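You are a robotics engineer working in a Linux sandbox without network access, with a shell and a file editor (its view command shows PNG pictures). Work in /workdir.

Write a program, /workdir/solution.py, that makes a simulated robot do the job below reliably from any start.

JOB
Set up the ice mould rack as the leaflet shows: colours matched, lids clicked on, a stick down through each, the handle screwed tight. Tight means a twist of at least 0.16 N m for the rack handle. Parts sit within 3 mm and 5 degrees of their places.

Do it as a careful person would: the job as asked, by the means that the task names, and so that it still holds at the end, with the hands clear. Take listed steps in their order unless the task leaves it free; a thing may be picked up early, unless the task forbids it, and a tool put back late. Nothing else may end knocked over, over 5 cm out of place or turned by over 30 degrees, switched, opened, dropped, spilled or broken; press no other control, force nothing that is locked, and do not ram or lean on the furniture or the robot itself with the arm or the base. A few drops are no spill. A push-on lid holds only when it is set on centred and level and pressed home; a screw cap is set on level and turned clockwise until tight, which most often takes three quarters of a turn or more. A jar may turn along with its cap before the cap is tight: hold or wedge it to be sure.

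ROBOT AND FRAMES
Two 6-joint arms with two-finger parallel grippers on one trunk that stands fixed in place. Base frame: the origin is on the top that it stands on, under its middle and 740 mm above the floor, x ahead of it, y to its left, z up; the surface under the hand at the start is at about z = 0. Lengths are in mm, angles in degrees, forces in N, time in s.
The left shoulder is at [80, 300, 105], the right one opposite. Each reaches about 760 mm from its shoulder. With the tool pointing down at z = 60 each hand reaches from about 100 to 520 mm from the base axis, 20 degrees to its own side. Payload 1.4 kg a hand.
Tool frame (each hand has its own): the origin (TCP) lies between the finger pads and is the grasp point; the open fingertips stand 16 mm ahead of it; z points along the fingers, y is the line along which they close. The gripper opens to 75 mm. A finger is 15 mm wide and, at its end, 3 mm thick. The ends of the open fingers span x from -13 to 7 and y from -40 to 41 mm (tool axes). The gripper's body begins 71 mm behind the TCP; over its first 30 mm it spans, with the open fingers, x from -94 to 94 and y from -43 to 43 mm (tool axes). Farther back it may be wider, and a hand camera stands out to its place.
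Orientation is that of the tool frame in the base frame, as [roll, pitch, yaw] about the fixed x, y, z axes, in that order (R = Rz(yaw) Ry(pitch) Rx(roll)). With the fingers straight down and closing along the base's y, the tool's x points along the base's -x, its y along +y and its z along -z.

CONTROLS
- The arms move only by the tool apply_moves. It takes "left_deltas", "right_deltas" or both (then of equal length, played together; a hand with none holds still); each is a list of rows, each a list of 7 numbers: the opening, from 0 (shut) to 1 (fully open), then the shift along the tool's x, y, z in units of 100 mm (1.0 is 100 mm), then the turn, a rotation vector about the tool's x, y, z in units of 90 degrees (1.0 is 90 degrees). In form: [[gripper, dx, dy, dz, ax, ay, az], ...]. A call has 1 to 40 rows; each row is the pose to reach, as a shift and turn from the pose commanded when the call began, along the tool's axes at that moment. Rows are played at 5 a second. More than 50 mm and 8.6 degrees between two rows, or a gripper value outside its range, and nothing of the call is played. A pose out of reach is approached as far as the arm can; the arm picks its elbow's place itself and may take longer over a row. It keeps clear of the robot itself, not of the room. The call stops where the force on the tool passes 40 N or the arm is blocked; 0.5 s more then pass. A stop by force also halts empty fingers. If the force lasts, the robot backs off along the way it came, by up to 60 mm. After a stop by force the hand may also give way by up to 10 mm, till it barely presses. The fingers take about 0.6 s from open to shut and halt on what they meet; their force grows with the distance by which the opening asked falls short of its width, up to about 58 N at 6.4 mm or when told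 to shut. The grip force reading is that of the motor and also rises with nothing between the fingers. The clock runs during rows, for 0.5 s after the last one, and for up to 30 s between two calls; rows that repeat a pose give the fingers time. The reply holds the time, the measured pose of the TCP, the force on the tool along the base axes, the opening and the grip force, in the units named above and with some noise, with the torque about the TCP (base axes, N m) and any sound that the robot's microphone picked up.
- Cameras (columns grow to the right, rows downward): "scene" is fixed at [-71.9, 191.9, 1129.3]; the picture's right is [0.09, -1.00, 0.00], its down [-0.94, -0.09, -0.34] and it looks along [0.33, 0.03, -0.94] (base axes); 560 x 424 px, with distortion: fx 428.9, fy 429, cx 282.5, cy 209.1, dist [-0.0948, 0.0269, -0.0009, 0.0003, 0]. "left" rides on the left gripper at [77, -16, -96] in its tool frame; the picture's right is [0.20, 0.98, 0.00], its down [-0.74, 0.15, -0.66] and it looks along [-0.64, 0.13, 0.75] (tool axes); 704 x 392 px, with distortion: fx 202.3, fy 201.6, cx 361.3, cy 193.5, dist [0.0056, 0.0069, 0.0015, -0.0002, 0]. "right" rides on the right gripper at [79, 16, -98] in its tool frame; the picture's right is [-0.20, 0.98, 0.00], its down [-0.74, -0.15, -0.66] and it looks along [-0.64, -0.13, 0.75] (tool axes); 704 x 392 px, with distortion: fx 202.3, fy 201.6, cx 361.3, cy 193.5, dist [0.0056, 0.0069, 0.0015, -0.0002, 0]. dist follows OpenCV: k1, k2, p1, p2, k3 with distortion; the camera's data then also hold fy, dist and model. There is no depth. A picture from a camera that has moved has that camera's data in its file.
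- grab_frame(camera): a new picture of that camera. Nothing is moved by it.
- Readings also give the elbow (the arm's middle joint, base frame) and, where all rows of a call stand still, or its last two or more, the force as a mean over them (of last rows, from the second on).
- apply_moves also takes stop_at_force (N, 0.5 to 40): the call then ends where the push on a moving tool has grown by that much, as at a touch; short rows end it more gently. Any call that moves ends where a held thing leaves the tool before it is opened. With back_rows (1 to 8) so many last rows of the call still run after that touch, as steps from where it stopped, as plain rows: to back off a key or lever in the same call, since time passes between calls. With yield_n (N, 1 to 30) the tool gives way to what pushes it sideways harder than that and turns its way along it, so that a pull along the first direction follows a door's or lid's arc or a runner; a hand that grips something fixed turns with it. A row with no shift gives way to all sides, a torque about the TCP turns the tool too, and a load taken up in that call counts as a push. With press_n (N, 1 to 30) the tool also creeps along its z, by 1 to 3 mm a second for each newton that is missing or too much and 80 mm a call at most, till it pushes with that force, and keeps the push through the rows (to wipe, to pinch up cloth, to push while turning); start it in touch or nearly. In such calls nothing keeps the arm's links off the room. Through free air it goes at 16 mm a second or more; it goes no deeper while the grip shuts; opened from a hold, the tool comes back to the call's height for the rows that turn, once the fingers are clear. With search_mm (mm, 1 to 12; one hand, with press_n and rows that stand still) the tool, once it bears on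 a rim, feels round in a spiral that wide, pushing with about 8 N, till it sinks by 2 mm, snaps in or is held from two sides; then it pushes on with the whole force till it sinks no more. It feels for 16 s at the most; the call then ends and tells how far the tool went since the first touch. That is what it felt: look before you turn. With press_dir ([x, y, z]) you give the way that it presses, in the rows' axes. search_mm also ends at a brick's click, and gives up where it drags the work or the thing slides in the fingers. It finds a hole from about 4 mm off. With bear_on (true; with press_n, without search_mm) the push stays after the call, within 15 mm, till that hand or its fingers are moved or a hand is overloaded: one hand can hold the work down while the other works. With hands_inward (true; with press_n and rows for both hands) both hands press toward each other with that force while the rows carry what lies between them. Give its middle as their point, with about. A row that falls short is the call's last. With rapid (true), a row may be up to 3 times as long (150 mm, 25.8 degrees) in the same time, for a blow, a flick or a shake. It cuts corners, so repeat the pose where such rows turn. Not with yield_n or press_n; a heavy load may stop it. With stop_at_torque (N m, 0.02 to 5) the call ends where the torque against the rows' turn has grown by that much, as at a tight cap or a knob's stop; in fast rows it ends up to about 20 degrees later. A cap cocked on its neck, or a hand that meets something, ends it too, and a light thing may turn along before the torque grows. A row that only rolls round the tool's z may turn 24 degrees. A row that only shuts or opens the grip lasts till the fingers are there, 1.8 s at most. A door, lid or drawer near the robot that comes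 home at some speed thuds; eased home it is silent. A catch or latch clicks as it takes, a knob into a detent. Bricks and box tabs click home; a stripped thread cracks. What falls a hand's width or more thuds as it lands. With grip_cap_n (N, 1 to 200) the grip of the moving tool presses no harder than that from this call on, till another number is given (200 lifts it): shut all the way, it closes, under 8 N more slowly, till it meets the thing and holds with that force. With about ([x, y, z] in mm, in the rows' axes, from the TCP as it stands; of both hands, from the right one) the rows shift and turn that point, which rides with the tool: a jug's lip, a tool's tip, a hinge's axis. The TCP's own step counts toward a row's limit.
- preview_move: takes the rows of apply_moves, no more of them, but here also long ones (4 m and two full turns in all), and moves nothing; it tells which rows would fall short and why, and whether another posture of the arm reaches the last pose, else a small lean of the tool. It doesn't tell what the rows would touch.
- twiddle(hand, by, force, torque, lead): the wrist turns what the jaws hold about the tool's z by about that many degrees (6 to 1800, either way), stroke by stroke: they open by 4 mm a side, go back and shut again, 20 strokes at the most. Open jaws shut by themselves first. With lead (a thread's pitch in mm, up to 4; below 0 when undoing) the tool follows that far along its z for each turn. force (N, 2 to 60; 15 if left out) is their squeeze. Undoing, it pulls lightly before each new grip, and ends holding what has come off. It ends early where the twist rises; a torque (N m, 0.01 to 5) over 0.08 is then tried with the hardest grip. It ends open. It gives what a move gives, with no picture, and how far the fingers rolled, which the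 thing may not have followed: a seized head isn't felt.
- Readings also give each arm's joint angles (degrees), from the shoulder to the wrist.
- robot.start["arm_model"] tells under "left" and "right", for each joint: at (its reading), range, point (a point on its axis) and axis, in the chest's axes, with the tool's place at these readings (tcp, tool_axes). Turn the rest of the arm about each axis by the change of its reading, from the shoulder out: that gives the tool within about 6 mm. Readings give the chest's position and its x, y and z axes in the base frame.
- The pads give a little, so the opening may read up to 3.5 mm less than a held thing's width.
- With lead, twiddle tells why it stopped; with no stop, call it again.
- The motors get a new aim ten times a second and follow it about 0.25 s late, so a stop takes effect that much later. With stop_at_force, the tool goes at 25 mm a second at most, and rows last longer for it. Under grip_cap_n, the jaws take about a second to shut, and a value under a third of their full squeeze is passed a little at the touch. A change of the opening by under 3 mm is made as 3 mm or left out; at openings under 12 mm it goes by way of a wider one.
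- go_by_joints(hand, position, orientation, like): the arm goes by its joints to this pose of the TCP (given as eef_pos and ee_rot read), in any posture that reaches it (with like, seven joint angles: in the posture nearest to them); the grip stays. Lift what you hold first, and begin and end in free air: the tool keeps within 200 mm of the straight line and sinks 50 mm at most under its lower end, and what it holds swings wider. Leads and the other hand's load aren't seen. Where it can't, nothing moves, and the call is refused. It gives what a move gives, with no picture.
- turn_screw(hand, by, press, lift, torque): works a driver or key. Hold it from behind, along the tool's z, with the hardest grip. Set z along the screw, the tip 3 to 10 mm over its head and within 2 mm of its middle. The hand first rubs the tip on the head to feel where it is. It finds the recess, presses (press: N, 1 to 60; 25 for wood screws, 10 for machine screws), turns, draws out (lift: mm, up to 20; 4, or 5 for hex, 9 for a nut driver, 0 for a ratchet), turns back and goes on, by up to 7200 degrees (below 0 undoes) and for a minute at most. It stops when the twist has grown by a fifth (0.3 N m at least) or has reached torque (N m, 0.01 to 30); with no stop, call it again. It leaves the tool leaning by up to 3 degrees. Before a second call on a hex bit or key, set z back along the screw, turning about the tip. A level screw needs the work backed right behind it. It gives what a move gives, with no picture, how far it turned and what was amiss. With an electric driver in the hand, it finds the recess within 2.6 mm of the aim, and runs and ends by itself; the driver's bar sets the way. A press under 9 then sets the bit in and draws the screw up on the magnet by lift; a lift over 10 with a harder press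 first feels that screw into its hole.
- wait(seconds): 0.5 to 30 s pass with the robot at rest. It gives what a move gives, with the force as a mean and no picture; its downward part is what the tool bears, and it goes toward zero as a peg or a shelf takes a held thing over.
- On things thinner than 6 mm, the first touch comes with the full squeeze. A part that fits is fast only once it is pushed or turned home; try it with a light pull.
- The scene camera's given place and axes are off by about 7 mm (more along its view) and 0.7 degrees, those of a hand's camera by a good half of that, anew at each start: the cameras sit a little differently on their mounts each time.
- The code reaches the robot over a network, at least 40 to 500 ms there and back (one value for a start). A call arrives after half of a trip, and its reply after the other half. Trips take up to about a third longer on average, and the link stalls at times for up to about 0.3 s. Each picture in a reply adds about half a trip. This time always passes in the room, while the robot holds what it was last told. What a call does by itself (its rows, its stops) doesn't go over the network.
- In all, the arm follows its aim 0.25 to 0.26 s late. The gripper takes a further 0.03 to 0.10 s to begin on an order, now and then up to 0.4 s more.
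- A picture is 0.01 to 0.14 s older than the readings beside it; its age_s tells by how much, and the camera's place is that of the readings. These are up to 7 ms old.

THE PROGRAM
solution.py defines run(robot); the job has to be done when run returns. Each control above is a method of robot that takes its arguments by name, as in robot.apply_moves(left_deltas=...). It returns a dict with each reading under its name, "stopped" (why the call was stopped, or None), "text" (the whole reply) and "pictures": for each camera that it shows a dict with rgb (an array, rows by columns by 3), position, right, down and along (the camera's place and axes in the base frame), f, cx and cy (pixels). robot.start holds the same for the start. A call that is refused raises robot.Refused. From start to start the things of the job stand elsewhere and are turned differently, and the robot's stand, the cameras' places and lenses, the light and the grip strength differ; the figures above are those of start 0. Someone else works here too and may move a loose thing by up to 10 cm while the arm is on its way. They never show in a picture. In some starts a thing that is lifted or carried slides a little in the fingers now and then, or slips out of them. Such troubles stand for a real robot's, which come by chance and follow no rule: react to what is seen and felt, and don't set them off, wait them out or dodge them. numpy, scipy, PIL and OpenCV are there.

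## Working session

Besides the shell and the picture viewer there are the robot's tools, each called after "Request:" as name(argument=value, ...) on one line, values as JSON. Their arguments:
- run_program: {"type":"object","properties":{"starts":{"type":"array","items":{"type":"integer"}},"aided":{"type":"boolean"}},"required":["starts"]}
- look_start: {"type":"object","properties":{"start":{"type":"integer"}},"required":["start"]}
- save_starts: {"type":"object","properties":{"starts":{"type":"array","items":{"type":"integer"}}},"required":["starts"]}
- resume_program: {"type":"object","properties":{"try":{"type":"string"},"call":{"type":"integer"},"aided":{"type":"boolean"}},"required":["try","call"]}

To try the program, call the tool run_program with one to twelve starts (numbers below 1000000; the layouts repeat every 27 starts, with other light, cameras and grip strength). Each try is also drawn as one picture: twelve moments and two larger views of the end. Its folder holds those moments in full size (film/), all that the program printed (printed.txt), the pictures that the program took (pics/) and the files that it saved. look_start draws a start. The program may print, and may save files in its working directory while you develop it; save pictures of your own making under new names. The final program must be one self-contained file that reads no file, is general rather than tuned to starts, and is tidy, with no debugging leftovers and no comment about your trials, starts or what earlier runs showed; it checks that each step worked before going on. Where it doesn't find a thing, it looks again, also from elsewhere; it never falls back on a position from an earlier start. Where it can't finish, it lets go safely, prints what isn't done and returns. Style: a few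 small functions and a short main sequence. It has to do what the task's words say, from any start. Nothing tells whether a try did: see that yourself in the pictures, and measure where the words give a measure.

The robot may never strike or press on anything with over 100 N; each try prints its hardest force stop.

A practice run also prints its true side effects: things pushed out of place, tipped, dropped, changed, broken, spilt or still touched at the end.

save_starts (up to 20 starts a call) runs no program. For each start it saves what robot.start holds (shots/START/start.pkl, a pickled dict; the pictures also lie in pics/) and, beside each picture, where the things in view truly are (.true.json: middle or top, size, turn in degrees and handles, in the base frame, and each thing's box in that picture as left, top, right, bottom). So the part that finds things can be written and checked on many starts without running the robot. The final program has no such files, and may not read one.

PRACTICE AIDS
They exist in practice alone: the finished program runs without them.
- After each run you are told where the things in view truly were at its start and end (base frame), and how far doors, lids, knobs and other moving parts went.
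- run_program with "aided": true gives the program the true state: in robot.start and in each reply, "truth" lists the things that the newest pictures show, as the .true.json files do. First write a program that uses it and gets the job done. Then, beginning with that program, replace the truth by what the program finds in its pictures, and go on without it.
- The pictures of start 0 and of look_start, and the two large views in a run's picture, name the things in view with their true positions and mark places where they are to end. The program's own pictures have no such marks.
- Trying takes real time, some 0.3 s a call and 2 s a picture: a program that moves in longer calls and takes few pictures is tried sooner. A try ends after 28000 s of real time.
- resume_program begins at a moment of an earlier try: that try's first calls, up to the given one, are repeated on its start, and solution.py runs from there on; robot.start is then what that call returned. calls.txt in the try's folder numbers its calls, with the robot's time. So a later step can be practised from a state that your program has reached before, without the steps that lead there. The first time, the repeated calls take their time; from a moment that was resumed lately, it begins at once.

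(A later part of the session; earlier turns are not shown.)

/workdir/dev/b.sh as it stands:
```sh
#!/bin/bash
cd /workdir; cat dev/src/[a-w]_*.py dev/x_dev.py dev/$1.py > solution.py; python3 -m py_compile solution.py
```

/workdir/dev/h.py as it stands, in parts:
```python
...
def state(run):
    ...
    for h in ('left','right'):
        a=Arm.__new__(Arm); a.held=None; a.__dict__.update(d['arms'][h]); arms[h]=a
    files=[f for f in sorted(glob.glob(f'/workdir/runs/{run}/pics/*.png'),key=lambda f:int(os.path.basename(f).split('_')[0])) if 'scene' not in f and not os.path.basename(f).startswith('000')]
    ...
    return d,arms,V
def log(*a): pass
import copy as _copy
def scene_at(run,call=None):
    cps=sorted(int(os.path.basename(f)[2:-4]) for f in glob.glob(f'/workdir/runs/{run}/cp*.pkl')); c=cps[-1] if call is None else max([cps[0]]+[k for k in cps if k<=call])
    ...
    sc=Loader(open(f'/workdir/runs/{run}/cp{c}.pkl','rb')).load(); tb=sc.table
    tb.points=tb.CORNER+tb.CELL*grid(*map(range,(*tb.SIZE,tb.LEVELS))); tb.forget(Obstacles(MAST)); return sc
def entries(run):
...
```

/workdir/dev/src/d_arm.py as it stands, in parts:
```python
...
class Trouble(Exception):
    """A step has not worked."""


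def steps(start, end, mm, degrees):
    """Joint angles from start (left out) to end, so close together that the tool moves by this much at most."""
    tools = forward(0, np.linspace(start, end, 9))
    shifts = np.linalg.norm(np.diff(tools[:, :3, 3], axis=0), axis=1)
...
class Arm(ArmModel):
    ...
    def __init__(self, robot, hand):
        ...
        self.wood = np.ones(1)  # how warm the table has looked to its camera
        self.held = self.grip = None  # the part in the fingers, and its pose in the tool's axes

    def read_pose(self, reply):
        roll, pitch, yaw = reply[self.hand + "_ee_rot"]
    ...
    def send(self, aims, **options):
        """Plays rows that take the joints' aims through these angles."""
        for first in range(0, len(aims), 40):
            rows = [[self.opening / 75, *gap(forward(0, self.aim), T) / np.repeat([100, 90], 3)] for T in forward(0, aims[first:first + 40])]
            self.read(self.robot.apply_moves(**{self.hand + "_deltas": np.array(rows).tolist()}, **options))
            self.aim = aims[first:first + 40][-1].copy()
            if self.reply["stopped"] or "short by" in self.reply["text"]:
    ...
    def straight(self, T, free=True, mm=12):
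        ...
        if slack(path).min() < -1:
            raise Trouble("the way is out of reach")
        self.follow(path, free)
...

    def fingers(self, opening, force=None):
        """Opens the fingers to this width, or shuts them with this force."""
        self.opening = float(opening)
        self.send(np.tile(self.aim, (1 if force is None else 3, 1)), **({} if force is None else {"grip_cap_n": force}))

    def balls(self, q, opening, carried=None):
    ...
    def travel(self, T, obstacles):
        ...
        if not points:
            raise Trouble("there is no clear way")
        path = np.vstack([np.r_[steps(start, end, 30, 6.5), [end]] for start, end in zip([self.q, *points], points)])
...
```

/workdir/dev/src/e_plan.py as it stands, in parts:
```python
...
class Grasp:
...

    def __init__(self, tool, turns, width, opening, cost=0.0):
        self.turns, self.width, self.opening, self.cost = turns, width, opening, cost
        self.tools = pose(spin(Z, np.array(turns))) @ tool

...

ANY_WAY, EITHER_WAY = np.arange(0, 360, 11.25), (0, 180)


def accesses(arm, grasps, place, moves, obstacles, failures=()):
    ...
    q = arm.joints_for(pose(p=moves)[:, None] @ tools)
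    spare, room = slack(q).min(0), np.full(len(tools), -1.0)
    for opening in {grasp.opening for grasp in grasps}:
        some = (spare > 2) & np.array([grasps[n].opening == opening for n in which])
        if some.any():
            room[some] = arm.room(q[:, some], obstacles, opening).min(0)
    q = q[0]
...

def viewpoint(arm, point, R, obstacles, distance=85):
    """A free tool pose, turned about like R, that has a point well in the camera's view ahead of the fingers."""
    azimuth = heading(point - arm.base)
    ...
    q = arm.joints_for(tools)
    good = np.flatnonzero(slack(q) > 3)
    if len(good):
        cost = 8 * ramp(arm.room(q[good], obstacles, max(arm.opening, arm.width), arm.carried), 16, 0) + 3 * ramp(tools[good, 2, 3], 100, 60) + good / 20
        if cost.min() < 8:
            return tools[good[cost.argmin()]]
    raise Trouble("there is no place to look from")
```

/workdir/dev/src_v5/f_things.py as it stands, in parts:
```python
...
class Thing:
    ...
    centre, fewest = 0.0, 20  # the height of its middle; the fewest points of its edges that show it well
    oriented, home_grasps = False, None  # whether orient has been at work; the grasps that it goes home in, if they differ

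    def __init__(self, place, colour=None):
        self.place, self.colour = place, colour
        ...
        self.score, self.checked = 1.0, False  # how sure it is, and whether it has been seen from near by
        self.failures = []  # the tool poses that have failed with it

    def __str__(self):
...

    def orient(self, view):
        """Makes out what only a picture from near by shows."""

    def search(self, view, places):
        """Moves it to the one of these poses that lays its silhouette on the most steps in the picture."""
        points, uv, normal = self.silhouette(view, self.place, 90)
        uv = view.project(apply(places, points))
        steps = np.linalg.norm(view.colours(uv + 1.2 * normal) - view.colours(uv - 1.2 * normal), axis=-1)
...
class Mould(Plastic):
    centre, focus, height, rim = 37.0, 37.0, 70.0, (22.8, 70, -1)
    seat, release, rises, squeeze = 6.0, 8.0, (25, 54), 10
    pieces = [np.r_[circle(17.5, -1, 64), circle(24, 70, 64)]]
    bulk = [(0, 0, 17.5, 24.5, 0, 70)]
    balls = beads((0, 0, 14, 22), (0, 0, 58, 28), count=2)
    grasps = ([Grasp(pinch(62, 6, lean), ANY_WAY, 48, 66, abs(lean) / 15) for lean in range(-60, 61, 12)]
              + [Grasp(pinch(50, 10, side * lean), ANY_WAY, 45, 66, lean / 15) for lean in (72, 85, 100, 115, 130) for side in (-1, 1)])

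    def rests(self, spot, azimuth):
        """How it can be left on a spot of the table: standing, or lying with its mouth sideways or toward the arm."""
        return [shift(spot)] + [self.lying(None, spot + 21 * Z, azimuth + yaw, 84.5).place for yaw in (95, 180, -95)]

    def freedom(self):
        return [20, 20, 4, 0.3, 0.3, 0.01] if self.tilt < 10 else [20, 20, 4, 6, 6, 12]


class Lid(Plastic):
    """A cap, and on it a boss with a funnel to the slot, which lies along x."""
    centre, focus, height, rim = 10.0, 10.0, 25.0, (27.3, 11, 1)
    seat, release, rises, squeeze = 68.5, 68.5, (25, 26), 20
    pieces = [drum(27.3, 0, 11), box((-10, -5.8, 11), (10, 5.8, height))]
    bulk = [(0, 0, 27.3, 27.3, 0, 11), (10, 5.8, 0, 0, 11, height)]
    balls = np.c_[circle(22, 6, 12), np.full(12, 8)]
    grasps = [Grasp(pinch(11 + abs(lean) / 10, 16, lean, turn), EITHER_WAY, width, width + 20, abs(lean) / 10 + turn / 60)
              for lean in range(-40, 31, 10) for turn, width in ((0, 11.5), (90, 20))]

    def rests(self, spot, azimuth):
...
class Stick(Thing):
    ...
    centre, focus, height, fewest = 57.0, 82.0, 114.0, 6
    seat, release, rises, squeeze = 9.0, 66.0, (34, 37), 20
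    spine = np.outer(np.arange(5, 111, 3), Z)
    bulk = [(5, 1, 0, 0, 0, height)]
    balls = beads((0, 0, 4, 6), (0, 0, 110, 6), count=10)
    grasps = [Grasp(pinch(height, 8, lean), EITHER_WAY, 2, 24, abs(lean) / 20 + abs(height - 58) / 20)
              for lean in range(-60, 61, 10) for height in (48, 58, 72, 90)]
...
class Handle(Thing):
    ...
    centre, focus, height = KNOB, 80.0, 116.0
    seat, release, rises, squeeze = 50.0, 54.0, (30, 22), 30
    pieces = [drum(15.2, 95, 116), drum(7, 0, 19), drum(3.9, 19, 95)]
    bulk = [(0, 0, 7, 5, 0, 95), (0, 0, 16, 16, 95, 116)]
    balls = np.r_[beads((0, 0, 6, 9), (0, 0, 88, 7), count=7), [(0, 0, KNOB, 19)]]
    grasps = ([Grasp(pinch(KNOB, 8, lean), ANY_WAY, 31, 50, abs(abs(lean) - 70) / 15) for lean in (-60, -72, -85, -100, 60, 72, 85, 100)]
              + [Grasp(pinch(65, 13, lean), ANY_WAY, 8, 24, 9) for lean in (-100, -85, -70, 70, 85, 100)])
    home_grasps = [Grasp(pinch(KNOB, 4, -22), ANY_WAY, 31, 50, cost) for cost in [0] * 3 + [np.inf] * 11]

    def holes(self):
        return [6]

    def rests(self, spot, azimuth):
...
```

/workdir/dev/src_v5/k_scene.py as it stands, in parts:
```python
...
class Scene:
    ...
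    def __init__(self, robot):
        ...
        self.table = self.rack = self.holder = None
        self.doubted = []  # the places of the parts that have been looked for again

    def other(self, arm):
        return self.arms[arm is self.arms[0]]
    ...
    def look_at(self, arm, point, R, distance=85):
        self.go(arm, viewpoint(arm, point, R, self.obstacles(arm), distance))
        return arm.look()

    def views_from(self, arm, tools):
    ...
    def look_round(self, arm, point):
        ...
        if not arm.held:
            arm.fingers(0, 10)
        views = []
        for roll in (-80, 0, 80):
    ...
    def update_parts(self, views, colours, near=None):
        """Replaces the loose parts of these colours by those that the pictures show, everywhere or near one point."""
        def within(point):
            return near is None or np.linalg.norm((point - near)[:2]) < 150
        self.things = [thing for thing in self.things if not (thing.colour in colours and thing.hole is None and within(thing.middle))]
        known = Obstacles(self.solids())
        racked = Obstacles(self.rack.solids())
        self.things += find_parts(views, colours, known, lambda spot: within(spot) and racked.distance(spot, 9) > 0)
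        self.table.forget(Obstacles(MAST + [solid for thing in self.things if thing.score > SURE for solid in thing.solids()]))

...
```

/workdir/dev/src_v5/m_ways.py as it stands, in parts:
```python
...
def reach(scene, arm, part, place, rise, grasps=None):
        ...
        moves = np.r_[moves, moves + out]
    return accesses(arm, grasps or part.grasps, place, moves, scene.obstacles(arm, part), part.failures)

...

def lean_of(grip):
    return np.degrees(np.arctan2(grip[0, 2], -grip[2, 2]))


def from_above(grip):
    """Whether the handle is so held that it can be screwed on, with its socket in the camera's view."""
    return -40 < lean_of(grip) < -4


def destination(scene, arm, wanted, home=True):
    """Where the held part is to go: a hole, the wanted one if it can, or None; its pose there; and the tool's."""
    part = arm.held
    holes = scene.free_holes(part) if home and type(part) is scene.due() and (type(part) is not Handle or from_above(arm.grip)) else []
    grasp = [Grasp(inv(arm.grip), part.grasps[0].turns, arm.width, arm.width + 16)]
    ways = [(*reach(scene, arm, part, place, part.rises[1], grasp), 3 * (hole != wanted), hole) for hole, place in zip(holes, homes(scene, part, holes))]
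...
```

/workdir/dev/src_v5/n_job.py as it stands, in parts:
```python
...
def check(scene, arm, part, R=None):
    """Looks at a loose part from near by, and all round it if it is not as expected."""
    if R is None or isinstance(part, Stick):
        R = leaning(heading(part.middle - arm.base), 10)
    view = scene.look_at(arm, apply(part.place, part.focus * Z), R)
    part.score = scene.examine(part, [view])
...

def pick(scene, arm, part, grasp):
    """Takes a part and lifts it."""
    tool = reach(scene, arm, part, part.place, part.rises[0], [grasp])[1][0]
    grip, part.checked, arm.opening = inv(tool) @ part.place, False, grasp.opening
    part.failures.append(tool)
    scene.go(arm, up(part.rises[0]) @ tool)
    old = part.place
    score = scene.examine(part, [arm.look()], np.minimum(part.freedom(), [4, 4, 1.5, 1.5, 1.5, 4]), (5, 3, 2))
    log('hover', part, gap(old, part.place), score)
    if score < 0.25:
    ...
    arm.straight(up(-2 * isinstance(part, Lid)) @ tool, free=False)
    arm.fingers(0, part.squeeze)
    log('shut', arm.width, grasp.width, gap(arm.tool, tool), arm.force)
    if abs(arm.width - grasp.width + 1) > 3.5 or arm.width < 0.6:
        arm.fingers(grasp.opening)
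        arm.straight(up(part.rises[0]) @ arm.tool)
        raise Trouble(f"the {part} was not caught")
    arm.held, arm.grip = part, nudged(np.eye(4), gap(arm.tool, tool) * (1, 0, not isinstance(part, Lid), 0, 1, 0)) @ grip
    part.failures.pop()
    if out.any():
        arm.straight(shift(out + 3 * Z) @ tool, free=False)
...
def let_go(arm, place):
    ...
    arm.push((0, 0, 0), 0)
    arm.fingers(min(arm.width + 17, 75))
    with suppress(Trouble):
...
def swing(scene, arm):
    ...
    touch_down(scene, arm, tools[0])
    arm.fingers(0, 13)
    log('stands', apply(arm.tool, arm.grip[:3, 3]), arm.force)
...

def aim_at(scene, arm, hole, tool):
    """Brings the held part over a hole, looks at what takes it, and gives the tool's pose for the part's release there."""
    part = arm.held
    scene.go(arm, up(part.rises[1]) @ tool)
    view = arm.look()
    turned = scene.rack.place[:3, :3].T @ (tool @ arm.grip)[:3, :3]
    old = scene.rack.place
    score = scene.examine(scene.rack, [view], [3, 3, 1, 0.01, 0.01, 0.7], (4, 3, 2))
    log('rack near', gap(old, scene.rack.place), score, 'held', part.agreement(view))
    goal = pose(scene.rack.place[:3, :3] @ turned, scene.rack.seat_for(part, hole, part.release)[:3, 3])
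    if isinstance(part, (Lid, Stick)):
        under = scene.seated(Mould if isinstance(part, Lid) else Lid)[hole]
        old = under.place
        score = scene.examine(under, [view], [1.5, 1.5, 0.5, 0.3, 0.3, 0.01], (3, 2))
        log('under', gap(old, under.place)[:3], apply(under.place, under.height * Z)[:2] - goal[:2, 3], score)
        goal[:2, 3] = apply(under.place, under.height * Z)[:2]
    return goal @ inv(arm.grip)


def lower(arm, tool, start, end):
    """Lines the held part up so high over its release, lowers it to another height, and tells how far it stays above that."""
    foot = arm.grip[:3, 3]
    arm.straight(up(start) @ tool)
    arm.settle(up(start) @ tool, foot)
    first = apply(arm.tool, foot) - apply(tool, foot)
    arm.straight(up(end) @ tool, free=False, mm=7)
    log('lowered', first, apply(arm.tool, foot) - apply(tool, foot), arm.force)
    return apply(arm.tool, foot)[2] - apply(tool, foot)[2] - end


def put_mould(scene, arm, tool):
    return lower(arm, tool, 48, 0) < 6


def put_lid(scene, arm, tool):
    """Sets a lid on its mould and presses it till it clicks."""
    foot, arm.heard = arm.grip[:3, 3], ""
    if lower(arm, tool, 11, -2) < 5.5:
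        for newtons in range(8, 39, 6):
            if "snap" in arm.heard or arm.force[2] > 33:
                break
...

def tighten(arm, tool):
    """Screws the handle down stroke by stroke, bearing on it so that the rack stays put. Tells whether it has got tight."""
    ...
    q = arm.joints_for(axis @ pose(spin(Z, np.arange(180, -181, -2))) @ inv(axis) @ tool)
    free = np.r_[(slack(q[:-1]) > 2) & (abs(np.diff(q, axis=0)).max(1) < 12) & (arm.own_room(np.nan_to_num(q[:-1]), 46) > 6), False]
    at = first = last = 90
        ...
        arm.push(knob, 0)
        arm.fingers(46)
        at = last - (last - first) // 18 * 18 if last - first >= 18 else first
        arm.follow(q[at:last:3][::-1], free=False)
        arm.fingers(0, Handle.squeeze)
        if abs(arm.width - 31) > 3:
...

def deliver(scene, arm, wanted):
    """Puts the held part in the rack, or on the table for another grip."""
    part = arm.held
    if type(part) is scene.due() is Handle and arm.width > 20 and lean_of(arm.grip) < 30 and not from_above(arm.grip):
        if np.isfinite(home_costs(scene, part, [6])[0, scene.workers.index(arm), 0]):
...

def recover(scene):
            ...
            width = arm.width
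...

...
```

```bash
cd /workdir/dev; cat > /tmp/e.py <<'E'
from ed import *
sub('d_arm.py',
 ('''        self.held = self.grip = None  # the part in the fingers, and its pose in the tool's axes
''','''        self.held = self.grip = None  # the part in the fingers, and its pose in the tool's axes
        self.squeeze = 10
'''),
 ('''    def fingers(self, opening, force=None):
        """Opens the fingers to this width, or shuts them with this force."""
        self.opening = float(opening)
        self.send(np.tile(self.aim, (1 if force is None else 3, 1)), **({} if force is None else {"grip_cap_n": force}))
''','''    def seek(self, point, newtons, mm):
        """Bears down with this point of the tool, and feels round till it sinks."""
        try:
            self.send(np.tile(self.aim, (2, 1)), press_n=newtons, search_mm=mm, press_dir=(-Z @ forward(0, self.aim)[:3, :3]).tolist())
        except Trouble:
            return
        self.aim, self.trust = self.loaded(self.q, point, self.force[2]), np.zeros(6)

    def open(self, width):
        self.opening = float(width)
        self.send([self.aim])

    def shut(self, newtons):
        self.opening, self.squeeze = 0.0, newtons
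        self.send(np.tile(self.aim, (3, 1)), grip_cap_n=newtons)
'''),
 ("forward(0, aims[first:first + 40])]","forward(0, some)]"),
 ("        for first in range(0, len(aims), 40):\n","        for some in np.split(aims, range(40, len(aims), 40)):\n"),
 ("self.aim = aims[first:first + 40][-1].copy()","self.aim = some[-1].copy()"),
 ("        self.send([self.aim])","        self.send(self.aim[None])"))
sub('e_plan.py',
 ('''    def __init__(self, tool, turns, width, opening, cost=0.0):
        self.turns, self.width, self.opening, self.cost = turns, width, opening, cost
''','''    def __init__(self, tool, turns, width, opening, squeeze, cost=0.0):
        self.turns, self.width, self.opening, self.squeeze, self.cost = turns, width, opening, squeeze, cost
'''),
 ('''    spare, room = slack(q).min(0), np.full(len(tools), -1.0)
''','''    leeway = 0 if arm.held is None else 1.5  # a part that is in the hand has to go somewhere
    spare, room = slack(q).min(0) + leeway, np.full(len(tools), -1.0)
'''),
 ("arm.room(q[:, some], obstacles, opening).min(0)","arm.room(q[:, some], obstacles, opening).min(0) + leeway"),
 ('''def viewpoint(arm, point, R, obstacles, distance=85):
    """A free tool pose, turned about like R, that has a point well in the camera's view ahead of the fingers."""''',
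  '''def viewpoints(arm, point, R, obstacles, distance):
    """Free tool poses, the best first, that are turned about like R and have a point well in the camera's view ahead of the fingers."""'''),
 ('''    good = np.flatnonzero(slack(q) > 3)
    if len(good):
        cost = 8 * ramp(arm.room(q[good], obstacles, max(arm.opening, arm.width), arm.carried), 16, 0) + 3 * ramp(tools[good, 2, 3], 100, 60) + good / 20
        if cost.min() < 8:
            return tools[good[cost.argmin()]]
    raise Trouble("there is no place to look from")
''','''    room = arm.room(q, obstacles, max(arm.opening, arm.width), arm.carried)
    cost = 8 * ramp(room, 16, 0) + 3 * ramp(tools[:, 2, 3], 100, 60) + np.arange(len(q)) / 20 + 8 * (slack(q) < 3)
    return tools[np.argsort(cost)[:(cost < 8).sum()]]
'''))
sub('f_things.py',
 ('''    oriented, home_grasps = False, None  # whether orient has been at work; the grasps that it goes home in, if they differ
''','''    oriented, home_grasps = False, None  # whether orient has been at work; the grasps that it goes home in, if they differ
    sighting = None  # the last picture from near by, where one picture does not tell how far off it is
'''),
 ('''    def orient(self, view):
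        """Makes out what only a picture from near by shows."""
''','''    def orient(self, view):
        """Makes out what only a picture from near by shows."""

    def goes_home(self, grip, width):
        """Whether it can be put in its place with this grip."""
        return True
'''),
 ("    seat, release, rises, squeeze = 6.0, 8.0, (25, 54), 10\n","    seat, release, rises = 6.0, 8.0, (25, 54)\n"),
 ("ANY_WAY, 48, 66, abs(lean) / 15)","ANY_WAY, 48, 66, 10, abs(lean) / 15)"),
 ("ANY_WAY, 45, 66, lean / 15)","ANY_WAY, 45, 66, 10, lean / 15)"),
 ("    seat, release, rises, squeeze = 68.5, 68.5, (25, 26), 20\n","    seat, release, rises = 68.5, 68.5, (25, 26)\n"),
 ('''    grasps = [Grasp(pinch(11 + abs(lean) / 10, 16, lean, turn), EITHER_WAY, width, width + 20, abs(lean) / 10 + turn / 60)
              for lean in range(-40, 31, 10) for turn, width in ((0, 11.5), (90, 20))]
''','''    by_boss = [Grasp(pinch(11 + abs(lean) / 10, 16, lean, turn), EITHER_WAY, width, width + 20, 20, abs(lean) / 10 + turn / 60)
               for lean in range(-40, 31, 10) for turn, width in ((0, 11.5), (90, 20))]
    by_skirt = [Grasp(pinch(3.5 + abs(lean) / 8, 16, lean), ANY_WAY, 54.5, 72, 10, 3 + abs(lean) / 10) for lean in (-40, -25, -10, 10, 25)]
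    grasps = by_boss + by_skirt
    home_grasps = by_boss + [NO_GRASP] * len(by_skirt)

    def goes_home(self, grip, width):
        return width < 30
'''),
 ("    seat, release, rises, squeeze = 9.0, 66.0, (34, 37), 20\n","    seat, release, rises = 9.0, 66.0, (34, 37)\n"),
 ("EITHER_WAY, 2, 24, abs(lean) / 20","EITHER_WAY, 2, 24, 20, abs(lean) / 20"),
 ('''    def rests(self, spot, azimuth):
        return []

    def freedom(self):
        return [10, 10, 1.5, 0.5, 0.5, 0.01]
''','''    def rests(self, spot, azimuth):
        return []

    def freedom(self):
        return [10, 10, 1.5 if self.sighting is None else 5, 0.5, 0.5, 0.01]

    def orient(self, view):
        self.sighting = view
'''),
 ("    seat, release, rises, squeeze = 50.0, 54.0, (30, 22), 30\n","    seat, release, rises, squeeze = 50.0, 54.0, (30, 22), 30\n"+""),
 ("ANY_WAY, 31, 50, abs(abs(lean) - 70) / 15)","ANY_WAY, 31, 50, 30, abs(abs(lean) - 70) / 15)"),
 ("ANY_WAY, 8, 24, 9)","ANY_WAY, 8, 24, 30, 9)"),
 ('''    home_grasps = [Grasp(pinch(KNOB, 4, -22), ANY_WAY, 31, 50, cost) for cost in [0] * 3 + [np.inf] * 11]

    def holes(self):
        return [6]
''','''    home_grasps = [Grasp(pinch(KNOB, 4, -22), ANY_WAY, 31, 50, 30)] * 3 + [NO_GRASP] * 11

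    def holes(self):
        return [6]

    def goes_home(self, grip, width):
        """It has to be held from above, with its socket in the camera's view."""
        return -40 < lean_of(grip) < -4
'''))
sub('e_plan.py',("ANY_WAY, EITHER_WAY = np.arange(0, 360, 11.25), (0, 180)\n",'''def lean_of(grip):
    return np.degrees(np.arctan2(grip[0, 2], -grip[2, 2]))


ANY_WAY, EITHER_WAY = np.arange(0, 360, 11.25), (0, 180)
NO_GRASP = Grasp(np.eye(4), [0], 0, 0, 0, np.inf)
'''))
cut('m_ways.py','def lean_of','def destination','')
sub('m_ways.py',
 ('''    return accesses(arm, grasps or part.grasps, place, moves, scene.obstacles(arm, part), part.failures)''',
  '''    under = [mould for mould in scene.seated(Mould).values() if isinstance(part, Lid) and np.linalg.norm((mould.place - place)[:2, 3]) < 10]
    return accesses(arm, grasps or part.grasps, place, moves, scene.obstacles(arm, part, *under), part.failures)'''),
 ("(type(part) is not Handle or from_above(arm.grip))","part.goes_home(arm.grip, arm.width)"),
 ("arm.width, arm.width + 16)]","arm.width, arm.width + 16, arm.squeeze)]"))
sub('k_scene.py',
 ('''        self.go(arm, viewpoint(arm, point, R, self.obstacles(arm), distance))
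        return arm.look()
''','''        for T in viewpoints(arm, point, R, self.obstacles(arm), distance)[:9:2]:
            with suppress(NoWay):
                self.go(arm, T)
                return arm.look()
        raise NoWay("there is no place to look from")
'''),
 ("            arm.fingers(0, 10)\n","            arm.shut(10)\n"),
 ('''        """Replaces the loose parts of these colours by those that the pictures show, everywhere or near one point."""''',
  '''        """Replaces the loose parts of these colours by those that the pictures show, near one point or everywhere."""'''),
 ('''        self.things = [thing for thing in self.things if not (thing.colour in colours and thing.hole is None and within(thing.middle))]
        known = Obstacles(self.solids())
        racked = Obstacles(self.rack.solids())
        self.things += find_parts(views, colours, known, lambda spot: within(spot) and racked.distance(spot, 9) > 0)
''','''        former = [thing for thing in self.loose() if thing.colour in colours and within(thing.middle)]
        self.things = [thing for thing in self.things if thing not in former]
        racked = Obstacles(self.rack.solids())
        found = find_parts(views, colours, Obstacles(self.solids()), lambda spot: within(spot) and racked.distance(spot, 9) > 0)
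        for part in former:
            missed = part.score > SURE and all(np.linalg.norm(part.middle - other.middle) > 38 for other in found)
            if missed and (near is None or np.linalg.norm(part.middle - near) > 38):
                part.score, part.checked = SURE, False
                found.append(part)
        self.things += found
'''),
 ("        self.doubted = []  # the places of the parts that have been looked for again\n","        self.doubted = []  # the places of the parts that have been looked for again\n        self.sweeps = 0  # how often all the table has been looked over again\n"))
sub('l_survey.py',("    arm.fingers(0, 10)\n","    arm.shut(10)\n"))
sub('d_arm.py',('''    """A step has not worked."""
''','''    """A step has not worked."""


class NoWay(Trouble):
    """A move has not been begun."""
'''),('raise Trouble("there is no clear way")','raise NoWay("there is no clear way")'),('raise Trouble("the way is out of reach")','raise NoWay("the way is out of reach")'))

f='n_job.py'
sub(f,
 ('''    if R is None or isinstance(part, Stick):
        R = leaning(heading(part.middle - arm.base), 10)
''','''    azimuth = heading(part.middle - arm.base)
    if isinstance(part, Stick) and R is not None:
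        R = leaning(azimuth, 10, wrap(heading(R[:, 1]) - azimuth, 180))
    R = leaning(azimuth, 10) if R is None else R
    part.sighting = None
'''),
 ("    score = scene.examine(part, [arm.look()], np.minimum(part.freedom(), [4, 4, 1.5, 1.5, 1.5, 4]), (5, 3, 2))\n",
  '''    if part.sighting is None:
        score = scene.examine(part, [arm.look()], np.minimum(part.freedom(), [4, 4, 1.5, 1.5, 1.5, 4]), (5, 3, 2))
    else:
        score = scene.examine(part, [view := arm.look(), part.sighting]) and part.likeness([view]) or 0
'''),
 ("    arm.fingers(0, part.squeeze)\n    log('shut'","    arm.shut(grasp.squeeze)\n    log('shut'"),
 ("        arm.fingers(grasp.opening)\n","        arm.open(grasp.opening)\n"),
 ("    part.failures.pop()\n","    part.sighting = None\n"),
 ("    arm.fingers(min(arm.width + 17, 75))","    arm.open(min(arm.width + 17, 75))"),
 ("    arm.fingers(0, 13)","    arm.shut(13)"),
 ("    arm.fingers(0, part.squeeze)\n    standing","    arm.shut(part.squeeze)\n    standing"),
 ("        arm.fingers(46)","        arm.open(46)"),
 ("        arm.fingers(0, Handle.squeeze)","        arm.shut(Handle.squeeze)"),
 ("arm.own_room(np.nan_to_num(q[:-1]), 46)","arm.own_room(q[:-1], 46)"),
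 ("            arm.fingers(0, arm.held.squeeze)","            arm.shut(arm.squeeze)"),
 ("and not from_above(arm.grip):","and not part.goes_home(arm.grip, arm.width):"))
cut(f,'def aim_at','def tighten','''def aim_at(scene, arm, hole, tool):
    """Brings the held part over a hole, looks at both, and gives the tool's pose for the part's release there."""
    part = arm.held
    turned = scene.rack.place[:3, :3].T @ (tool @ arm.grip)[:3, :3]
    scene.go(arm, up(part.rises[1]) @ tool)
    view = arm.look()
    old = scene.rack.place
    score = scene.examine(scene.rack, [view], [3, 3, 1, 0.01, 0.01, 0.7], (4, 3, 2))
    log('rack near', gap(old, scene.rack.place), score)
    if score < 0.3:
        raise Trouble("the rack is not where it was")
    feel_grip(scene, arm, view)
    log('truly', part.middle, truths(part.middle))
    return pose(scene.rack.place[:3, :3] @ turned, scene.rack.seat_for(part, hole, part.release)[:3, 3]) @ inv(arm.grip)


def height(arm, tool):
    """How far the held part's foot is above where this tool pose would have it."""
    return ((arm.tool - tool) @ arm.grip)[2, 3]


def lower(arm, tool, start, end):
    """Lines the held part up so high over its release, lowers it to another height, and tells how far it stays above that."""
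    foot = arm.grip[:3, 3]
    arm.straight(up(start) @ tool)
    arm.settle(up(start) @ tool, foot)
    first = apply(arm.tool, foot) - apply(tool, foot)
    arm.straight(up(end) @ tool, free=False, mm=7)
    log('lowered', first, apply(arm.tool, foot) - apply(tool, foot), arm.force)
    return height(arm, tool) - end


def put_mould(scene, arm, tool):
    return lower(arm, tool, 48, 0) < 6


def hook(scene, arm, tool):
    """Tilts the held lid, hooks its skirt over the mould's rim, and levels it."""
    foot = apply(tool, arm.grip[:3, 3])
    stages = ((14, 6, 20), (14, 6, 8), (14, -3.5, 7), (0, -2.5, 4), (0, 0, -2))
    ways = np.array([[shift(foot + aside * way + rise * Z) @ pose(spin(np.cross(Z, way), tilt)) @ shift(-foot) @ tool for tilt, aside, rise in stages]
                     for way in circle(1, n=8)])
    q = arm.joints_for(ways[:, :3])
    under = [mould for mould in scene.seated(Mould).values() if np.linalg.norm((mould.middle - foot)[:2]) < 10]
    spare = np.minimum(slack(q), arm.room(q, scene.obstacles(arm, *under), arm.width) + 3).min(1)
    if spare.max() < 0.5:
        return lower(arm, tool, 11, -2)
    first, *rest = ways[(np.minimum(spare, 5) + DICE.uniform(0, 1, len(ways)) - 9 * (spare < 0.5)).argmax()]
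    arm.straight(first)
    arm.settle(first, arm.grip[:3, 3])
    for T in rest:
        arm.straight(T, free=False, mm=4)
    log('hooked', apply(arm.tool, arm.grip[:3, 3]) - foot, arm.force, spare.round())


def put_lid(scene, arm, tool):
    """Sets a lid on its mould and presses it till it clicks."""
    foot, arm.heard = arm.grip[:3, 3], ""
    hook(scene, arm, tool)
    for newtons in range(8, 39, 6):
        if "snap" in arm.heard or arm.force[2] > 33 or height(arm, tool) > 5:
            break
        arm.push(foot, newtons)
    log('pressed', newtons, apply(arm.tool, foot) - apply(tool, foot), arm.force)
    return "snap" in arm.heard


def put_stick(scene, arm, tool):
    """Feeds a stick into its slot, feeling round if the tip lands on the lid, and lets it slide down till the fingers shut on nothing above it."""
    if lower(arm, tool, 32, 14) < 3:
        arm.straight(tool, free=False)
    if height(arm, tool) > 4:
        arm.seek(arm.grip[:3, 3], 8, 8)
        log('sought', height(arm, tool))
    if height(arm, tool) > 4:
        return False
    for _ in range(3):
        arm.open(18)
        arm.straight(up(max(Stick.seat + Stick.height + 20 - arm.tool[2, 3], 0)) @ arm.tool)
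        arm.shut(arm.squeeze)
        log('slid', arm.width)
        if arm.width < 0.6:
            return True
        arm.straight(up(-15) @ arm.tool, free=False)
    return False


''')
cut(f,'def deliver','def recover','''def confirm(scene, arm, part):
    """Makes sure by sight that a part is where it has been put in the rack."""
    def shown(views):
        score = scene.examine(seen := copy(part), views, [1.5, 1.5, 2, 1, 1, 0.01])
        log('PLACED', part, part.hole, gap(part.place, seen.place), score, truths(part.middle))
        return score > 0.3
    scene.things.remove(part)
    try:
        if not shown([scene.look_at(arm, apply(part.place, part.height * Z), arm.tool[:3, :3])]) and not shown(scene.look_round(arm, part.middle)):
            pass
    finally:
        scene.things.append(part)


def deliver(scene, arm, wanted):
    """Puts the held part in the rack, or on the table for another grip."""
    part = arm.held
    if type(part) is scene.due() is Handle and arm.width > 20 and lean_of(arm.grip) < 30 and not part.goes_home(arm.grip, arm.width):
        if np.isfinite(home_costs(scene, part, [6])[0, scene.workers.index(arm), 0]):
            swing(scene, arm)
    hole, tool = destination(scene, arm, wanted)
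    if hole is not None:
        view = scene.look_at(arm, (scene.rack.middle + scene.rack.seat_for(part, hole, 48)[:3, 3]) / 2, tool[:3, :3], 140)
        track_rack(scene, arm, view)
    else:
        view = arm.look()
    feel_grip(scene, arm, view)
    hole, tool = destination(scene, arm, hole)
    log('deliver', part, hole, arm.joints_for(tool))
    if hole is None:
        touch_down(scene, arm, tool)
        return let_go(arm, tool @ arm.grip)
    tool = aim_at(scene, arm, hole, tool)
    if not {Mould: put_mould, Lid: put_lid, Stick: put_stick, Handle: put_handle}[type(part)](scene, arm, tool):
        arm.straight(up(part.rises[1]) @ tool)
        raise Trouble(f"the {part} did not go in")
    part.hole = hole
    let_go(arm, up(part.seat - part.release) @ tool @ arm.grip)
    confirm(scene, arm, part)


# ---------------------------------------------------------------- the job

def look_again(scene):
    """Looks over all the table for the parts that are missing."""
    scene.sweeps += 1
    views = [view for arm in scene.workers for view in sweep(scene, arm, DICE.uniform(-15, 15))]
    scene.update_parts(views, (PURPLE, ORANGE, GREEN, STEEL))
    log('swept', ' | '.join(f'{p} {p.middle.round().astype(int)} t{p.tilt:.0f} {p.score:.2f}' for p in scene.loose(scene.due())))


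def advance(scene):
    """Takes one step toward having the parts that are due in the rack, after taking out a handle that lies in it."""
    wanted = [part for part in scene.loose(Handle) if pull(scene, part).any()] or [part for part in scene.loose(scene.due()) if scene.free_holes(part)]
    sure = [part for part in wanted if part.score > SURE or part.checked]
    unchecked = sorted((part for part in wanted if not part.checked and part.looks < 3), key=lambda part: part.looks - part.score)
    way = choose(scene, sure) if sure else None
    if way is None and unchecked:
        part = unchecked[0]
        part.looks += 1
        return check(scene, sorted(scene.workers, key=lambda arm: np.linalg.norm(part.middle - arm.base))[-(part.looks == 2)], part)
    if way is None:
        log('no way', *[f'{p} {p.middle}' for p in sure])
        return look_again(scene)
    part, arm, grasp, hole = way
    log('choose', part, part.middle, part.tilt, arm.hand, part.grasps.index(grasp), hole)
    tool = reach(scene, arm, part, part.place, part.rises[0], [grasp])[1][0]
    part.failures.append(tool)
    arm.opening = grasp.opening
    if part.checked:
        pick(scene, arm, part, grasp, tool)
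        deliver(scene, arm, hole)
    else:
        check(scene, arm, part, tool[:3, :3])
        part.failures.pop()


''')
sub(f,("def pick(scene, arm, part, grasp):","def pick(scene, arm, part, grasp, tool):"),
 ('''    tool = reach(scene, arm, part, part.place, part.rises[0], [grasp])[1][0]
    grip, part.checked, arm.opening = inv(tool) @ part.place, False, grasp.opening
    part.failures.append(tool)
''','''    grip, part.checked = inv(tool) @ part.place, False
'''))
cut(f,'def confirm','def deliver','''def confirm(scene, arm, part):
    """Makes sure by sight that a mould or a lid is where it has been put in the rack."""
    def shown(views):
        seat, score = part.place, scene.examine(part, views, [1.5, 1.5, 2, 1, 1, 0.01])
        log('PLACED', part, part.hole, gap(seat, part.place), score, truths(part.middle))
        part.place = seat
        return score > 0.3
    if not isinstance(part, Plastic):
        return log('PLACED', part, part.hole)
    if not shown([scene.look_at(arm, apply(part.place, part.height * Z), arm.tool[:3, :3])]) and not shown(scene.look_round(arm, part.middle)):
        part.hole = None
        relocate(scene, arm, part, [])
        raise Trouble(f"the {part} is not in its place")


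''')
cut(f,'def assemble','def retire','''def assemble(scene):
    """Puts all the parts in the rack, in the leaflet's order."""
    done = vain = 0
    while scene.due() and vain < 24 and scene.sweeps < 4:
        checkpoint(scene)
        try:
            holding = [arm for arm in scene.workers if arm.held]
            deliver(scene, holding[0], None) if holding else advance(scene)
        except Trouble as trouble:
            log('TROUBLE', trouble)
            vain += 1
            with suppress(Trouble):
                recover(scene)
        vain += 1
        if done < (count := len(scene.things) - len(scene.loose(Thing))):
            done, vain, scene.sweeps = count, 0, 0


''')
sub('f_things.py',("        self.failures = []  # the tool poses that have failed with it\n","        self.failures, self.looks = [], 0  # the tool poses that have not got it home; how often it has been looked for\n"))
s=open('x_dev.py').read()
s=s.replace("    for t in scene.things: t.others = None\n","    for t in scene.things: t.others = None\n    sights = [t.sighting for t in scene.things]\n    for t in scene.things: t.sighting = None\n")
s=s.replace("    tb.points, tb.field = keep[:2]\n","    tb.points, tb.field = keep[:2]\n    for t, v in zip(scene.things, sights): t.sighting = v\n")
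s=s.replace("    if robot:\n","    scene.__dict__.setdefault('sweeps', 0)\n    for t in scene.things: t.__dict__.setdefault('looks', 0)\n    for a in scene.arms: a.__dict__.setdefault('squeeze', 20)\n    if robot:\n")
open('x_dev.py','w').write(s)
s=open('h.py').read()
s=s.replace("tb.forget(Obstacles(MAST)); return sc","tb.forget(Obstacles(MAST))\n    sc.__dict__.setdefault('sweeps', 0)\n    for t in sc.things: t.__dict__.setdefault('looks', 0)\n    for a in sc.arms: a.__dict__.setdefault('squeeze', 20)\n    return sc").replace("def log(*a): pass\n","def log(*a): pass\ndef truths(*a): return ''\n")
open('h.py','w').write(s)
E
PYTHONPATH=. python3 /tmp/e.py && grep -n "fingers(\|viewpoint(\|\.squeeze" src/*.py; sed -i 's/viewpoint(a,p.middle,tool\[:3,:3\],sc.obstacles(a))/viewpoints(a,p.middle,tool[:3,:3],sc.obstacles(a),85)[0]/; s/except Trouble: r+=/except IndexError: r+=/; s/a.route(goal,sc.obstacles(a)) is None/not (a.route(goal,sc.obstacles(a),True) or a.route(goal,sc.obstacles(a),False))/; s/a.width+16)/a.width+16,10)/; s/a.held=None; a.__dict__/a.held=None; a.squeeze=10; a.__dict__/' t32.py; time python3 t32.py 0 2 6 8 14
```

```text
src/d_arm.py:41:        self.squeeze = 10
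src/d_arm.py:130:        self.opening, self.squeeze = 0.0, newtons
src/e_plan.py:9:        self.turns, self.width, self.opening, self.squeeze, self.cost = turns, width, opening, squeeze, cost
src/m_ways.py:92:    grasp = [Grasp(inv(arm.grip), part.grasps[0].turns, arm.width, arm.width + 16, arm.squeeze)]
src/n_job.py:62:    arm.shut(grasp.squeeze)
src/n_job.py:129:    arm.shut(part.squeeze)
src/n_job.py:238:        arm.shut(arm.squeeze)
src/n_job.py:273:        arm.shut(Handle.squeeze)
src/n_job.py:385:            arm.shut(arm.squeeze)
0 8s l2:0/0 l0:0/0 l3:0/0 l1:12/0 l4:36/1 NOWAY[[165.0, 375.0, 21.0]] | l1:0/0 l0:0/1 l3:0/1 | l0:10/2 l1:10/2 l4:20/1 l2:10/2 l5:20/1 r3:50/2 |
2 7s l3:0/0 l0:0/0 l2:12/0 l5:0/0 l1:0/0 l4:0/1 | l1:0/1 l0:10/1 l3:0/1 | l0:10/2 l1:10/3 l5:20/1 l2:10/2 l4:20/1 r3:50/2 |
6 9s l1:0/0 l2:12/0 r4:24/1 l5:24/1 r3:0/1 NOWAY[[146.0, 136.0, 21.0]] | r2:0/1 r3:0/0 r0:10/1 r1:10/1 | r5:10/1 r3:10/1 r4:20/1 r2:20/1 r1:10/1 r0:20/1 |
8 8s l2:0/0 l5:0/0 l0:0/0 l1:0/0 l4:24/2 NOWAY[[473.0, 396.0, 34.0]] | l0:0/1 l1:0/1 l3:0/1 | r1:60/3 l0:10/2 l5:10/1 l4:20/1 l2:10/1 r3:50/2 |
14 7s l3:0/0 l0:0/0 l1:24/1 NOWAY[[381.0, 172.0, 21.0], [148.0, 296.0, 21.0]] | r1:30/2 r2:30/3 r3:20/2 l0:20/3 | l0:30/2 l2:30/1 r4:20/1 l1:40/2 r5:20/1 r3:20/1 |
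real	0m39.854s
user	0m37.438s
sys	0m1.701s
```

```bash
cd /workdir/dev; cat > t52.py <<'E'
from h import *
def go(run,c):
    sc=scene_at(run,c); w=choose(sc,[p for p in sc.loose(sc.due()) if p.score>SURE and sc.free_holes(p)])
    print(run,c,w and (str(w[0]),w[0].middle,w[1].hand,w[0].grasps.index(w[2]),w[3])); return sc
go('026_start108',189); go('026_start114',355); go('026_start111',293)
sc=scene_at('026_start110')
p=Lid(level_pose(528,-32,20,0),GREEN); sc.things=[t for t in sc.things if not (isinstance(t,Lid) and t.hole is None)]+[p]
for yaw in range(0,180,30):
    p.place=level_pose(528,-32,yaw,0); w=choose(sc,[p]); print(yaw,w and (w[1].hand,p.grasps.index(w[2]),w[3]))
E
python3 t52.py; python3 - <<'E'
import re
s=open('t32.py').read()
s=s.replace("    def distance(s,p)","    def flat(s,p): return True\n    def distance(s,p)").replace("[::3]","[::2]")
open('t32.py','w').write(s)
E
python3 t32.py 0 6
```

```text
026_start108 189 ('green mould', array([161.56, 375.9 ,  23.7 ]), 'left', 16, None)
026_start114 355 ('orange lid', array([ 100.58, -550.91,   12.6 ]), 'right', 8, np.int64(3))
026_start111 293 ('orange lid', array([259.81, 470.86,  16.66]), 'left', 8, np.int64(3))
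0 ('right', 17, None)
30 ('right', 17, None)
60 ('right', 2, np.int64(5))
90 ('right', 17, None)
120 ('right', 17, None)
150 ('right', 3, None)
0 7s l2:0/0 l0:0/0 l3:0/0 l1:12/0 l4:36/1 NOWAY[[165.0, 375.0, 21.0]] | l1:0/0 l0:0/1 l3:0/1 | l0:10/2 l1:10/2 l4:20/1 l2:10/2 l5:20/1 r3:50/2 |
6 9s l1:0/0 l2:12/0 r4:24/1 l5:24/1 r3:0/1 NOWAY[[146.0, 136.0, 21.0]] | r2:0/1 r3:0/0 r0:10/1 r1:10/1 | r5:10/1 r3:10/1 r4:20/1 r2:20/1 r1:10/1 r0:20/1 |
```

```bash
cd /workdir/dev; ./b.sh e20; python3 -m pyflakes ../solution.py 2>/dev/null | head; df -h /workdir | tail -1
```

```text
/dev/vda        252G  2.4G   79G   3% /
```

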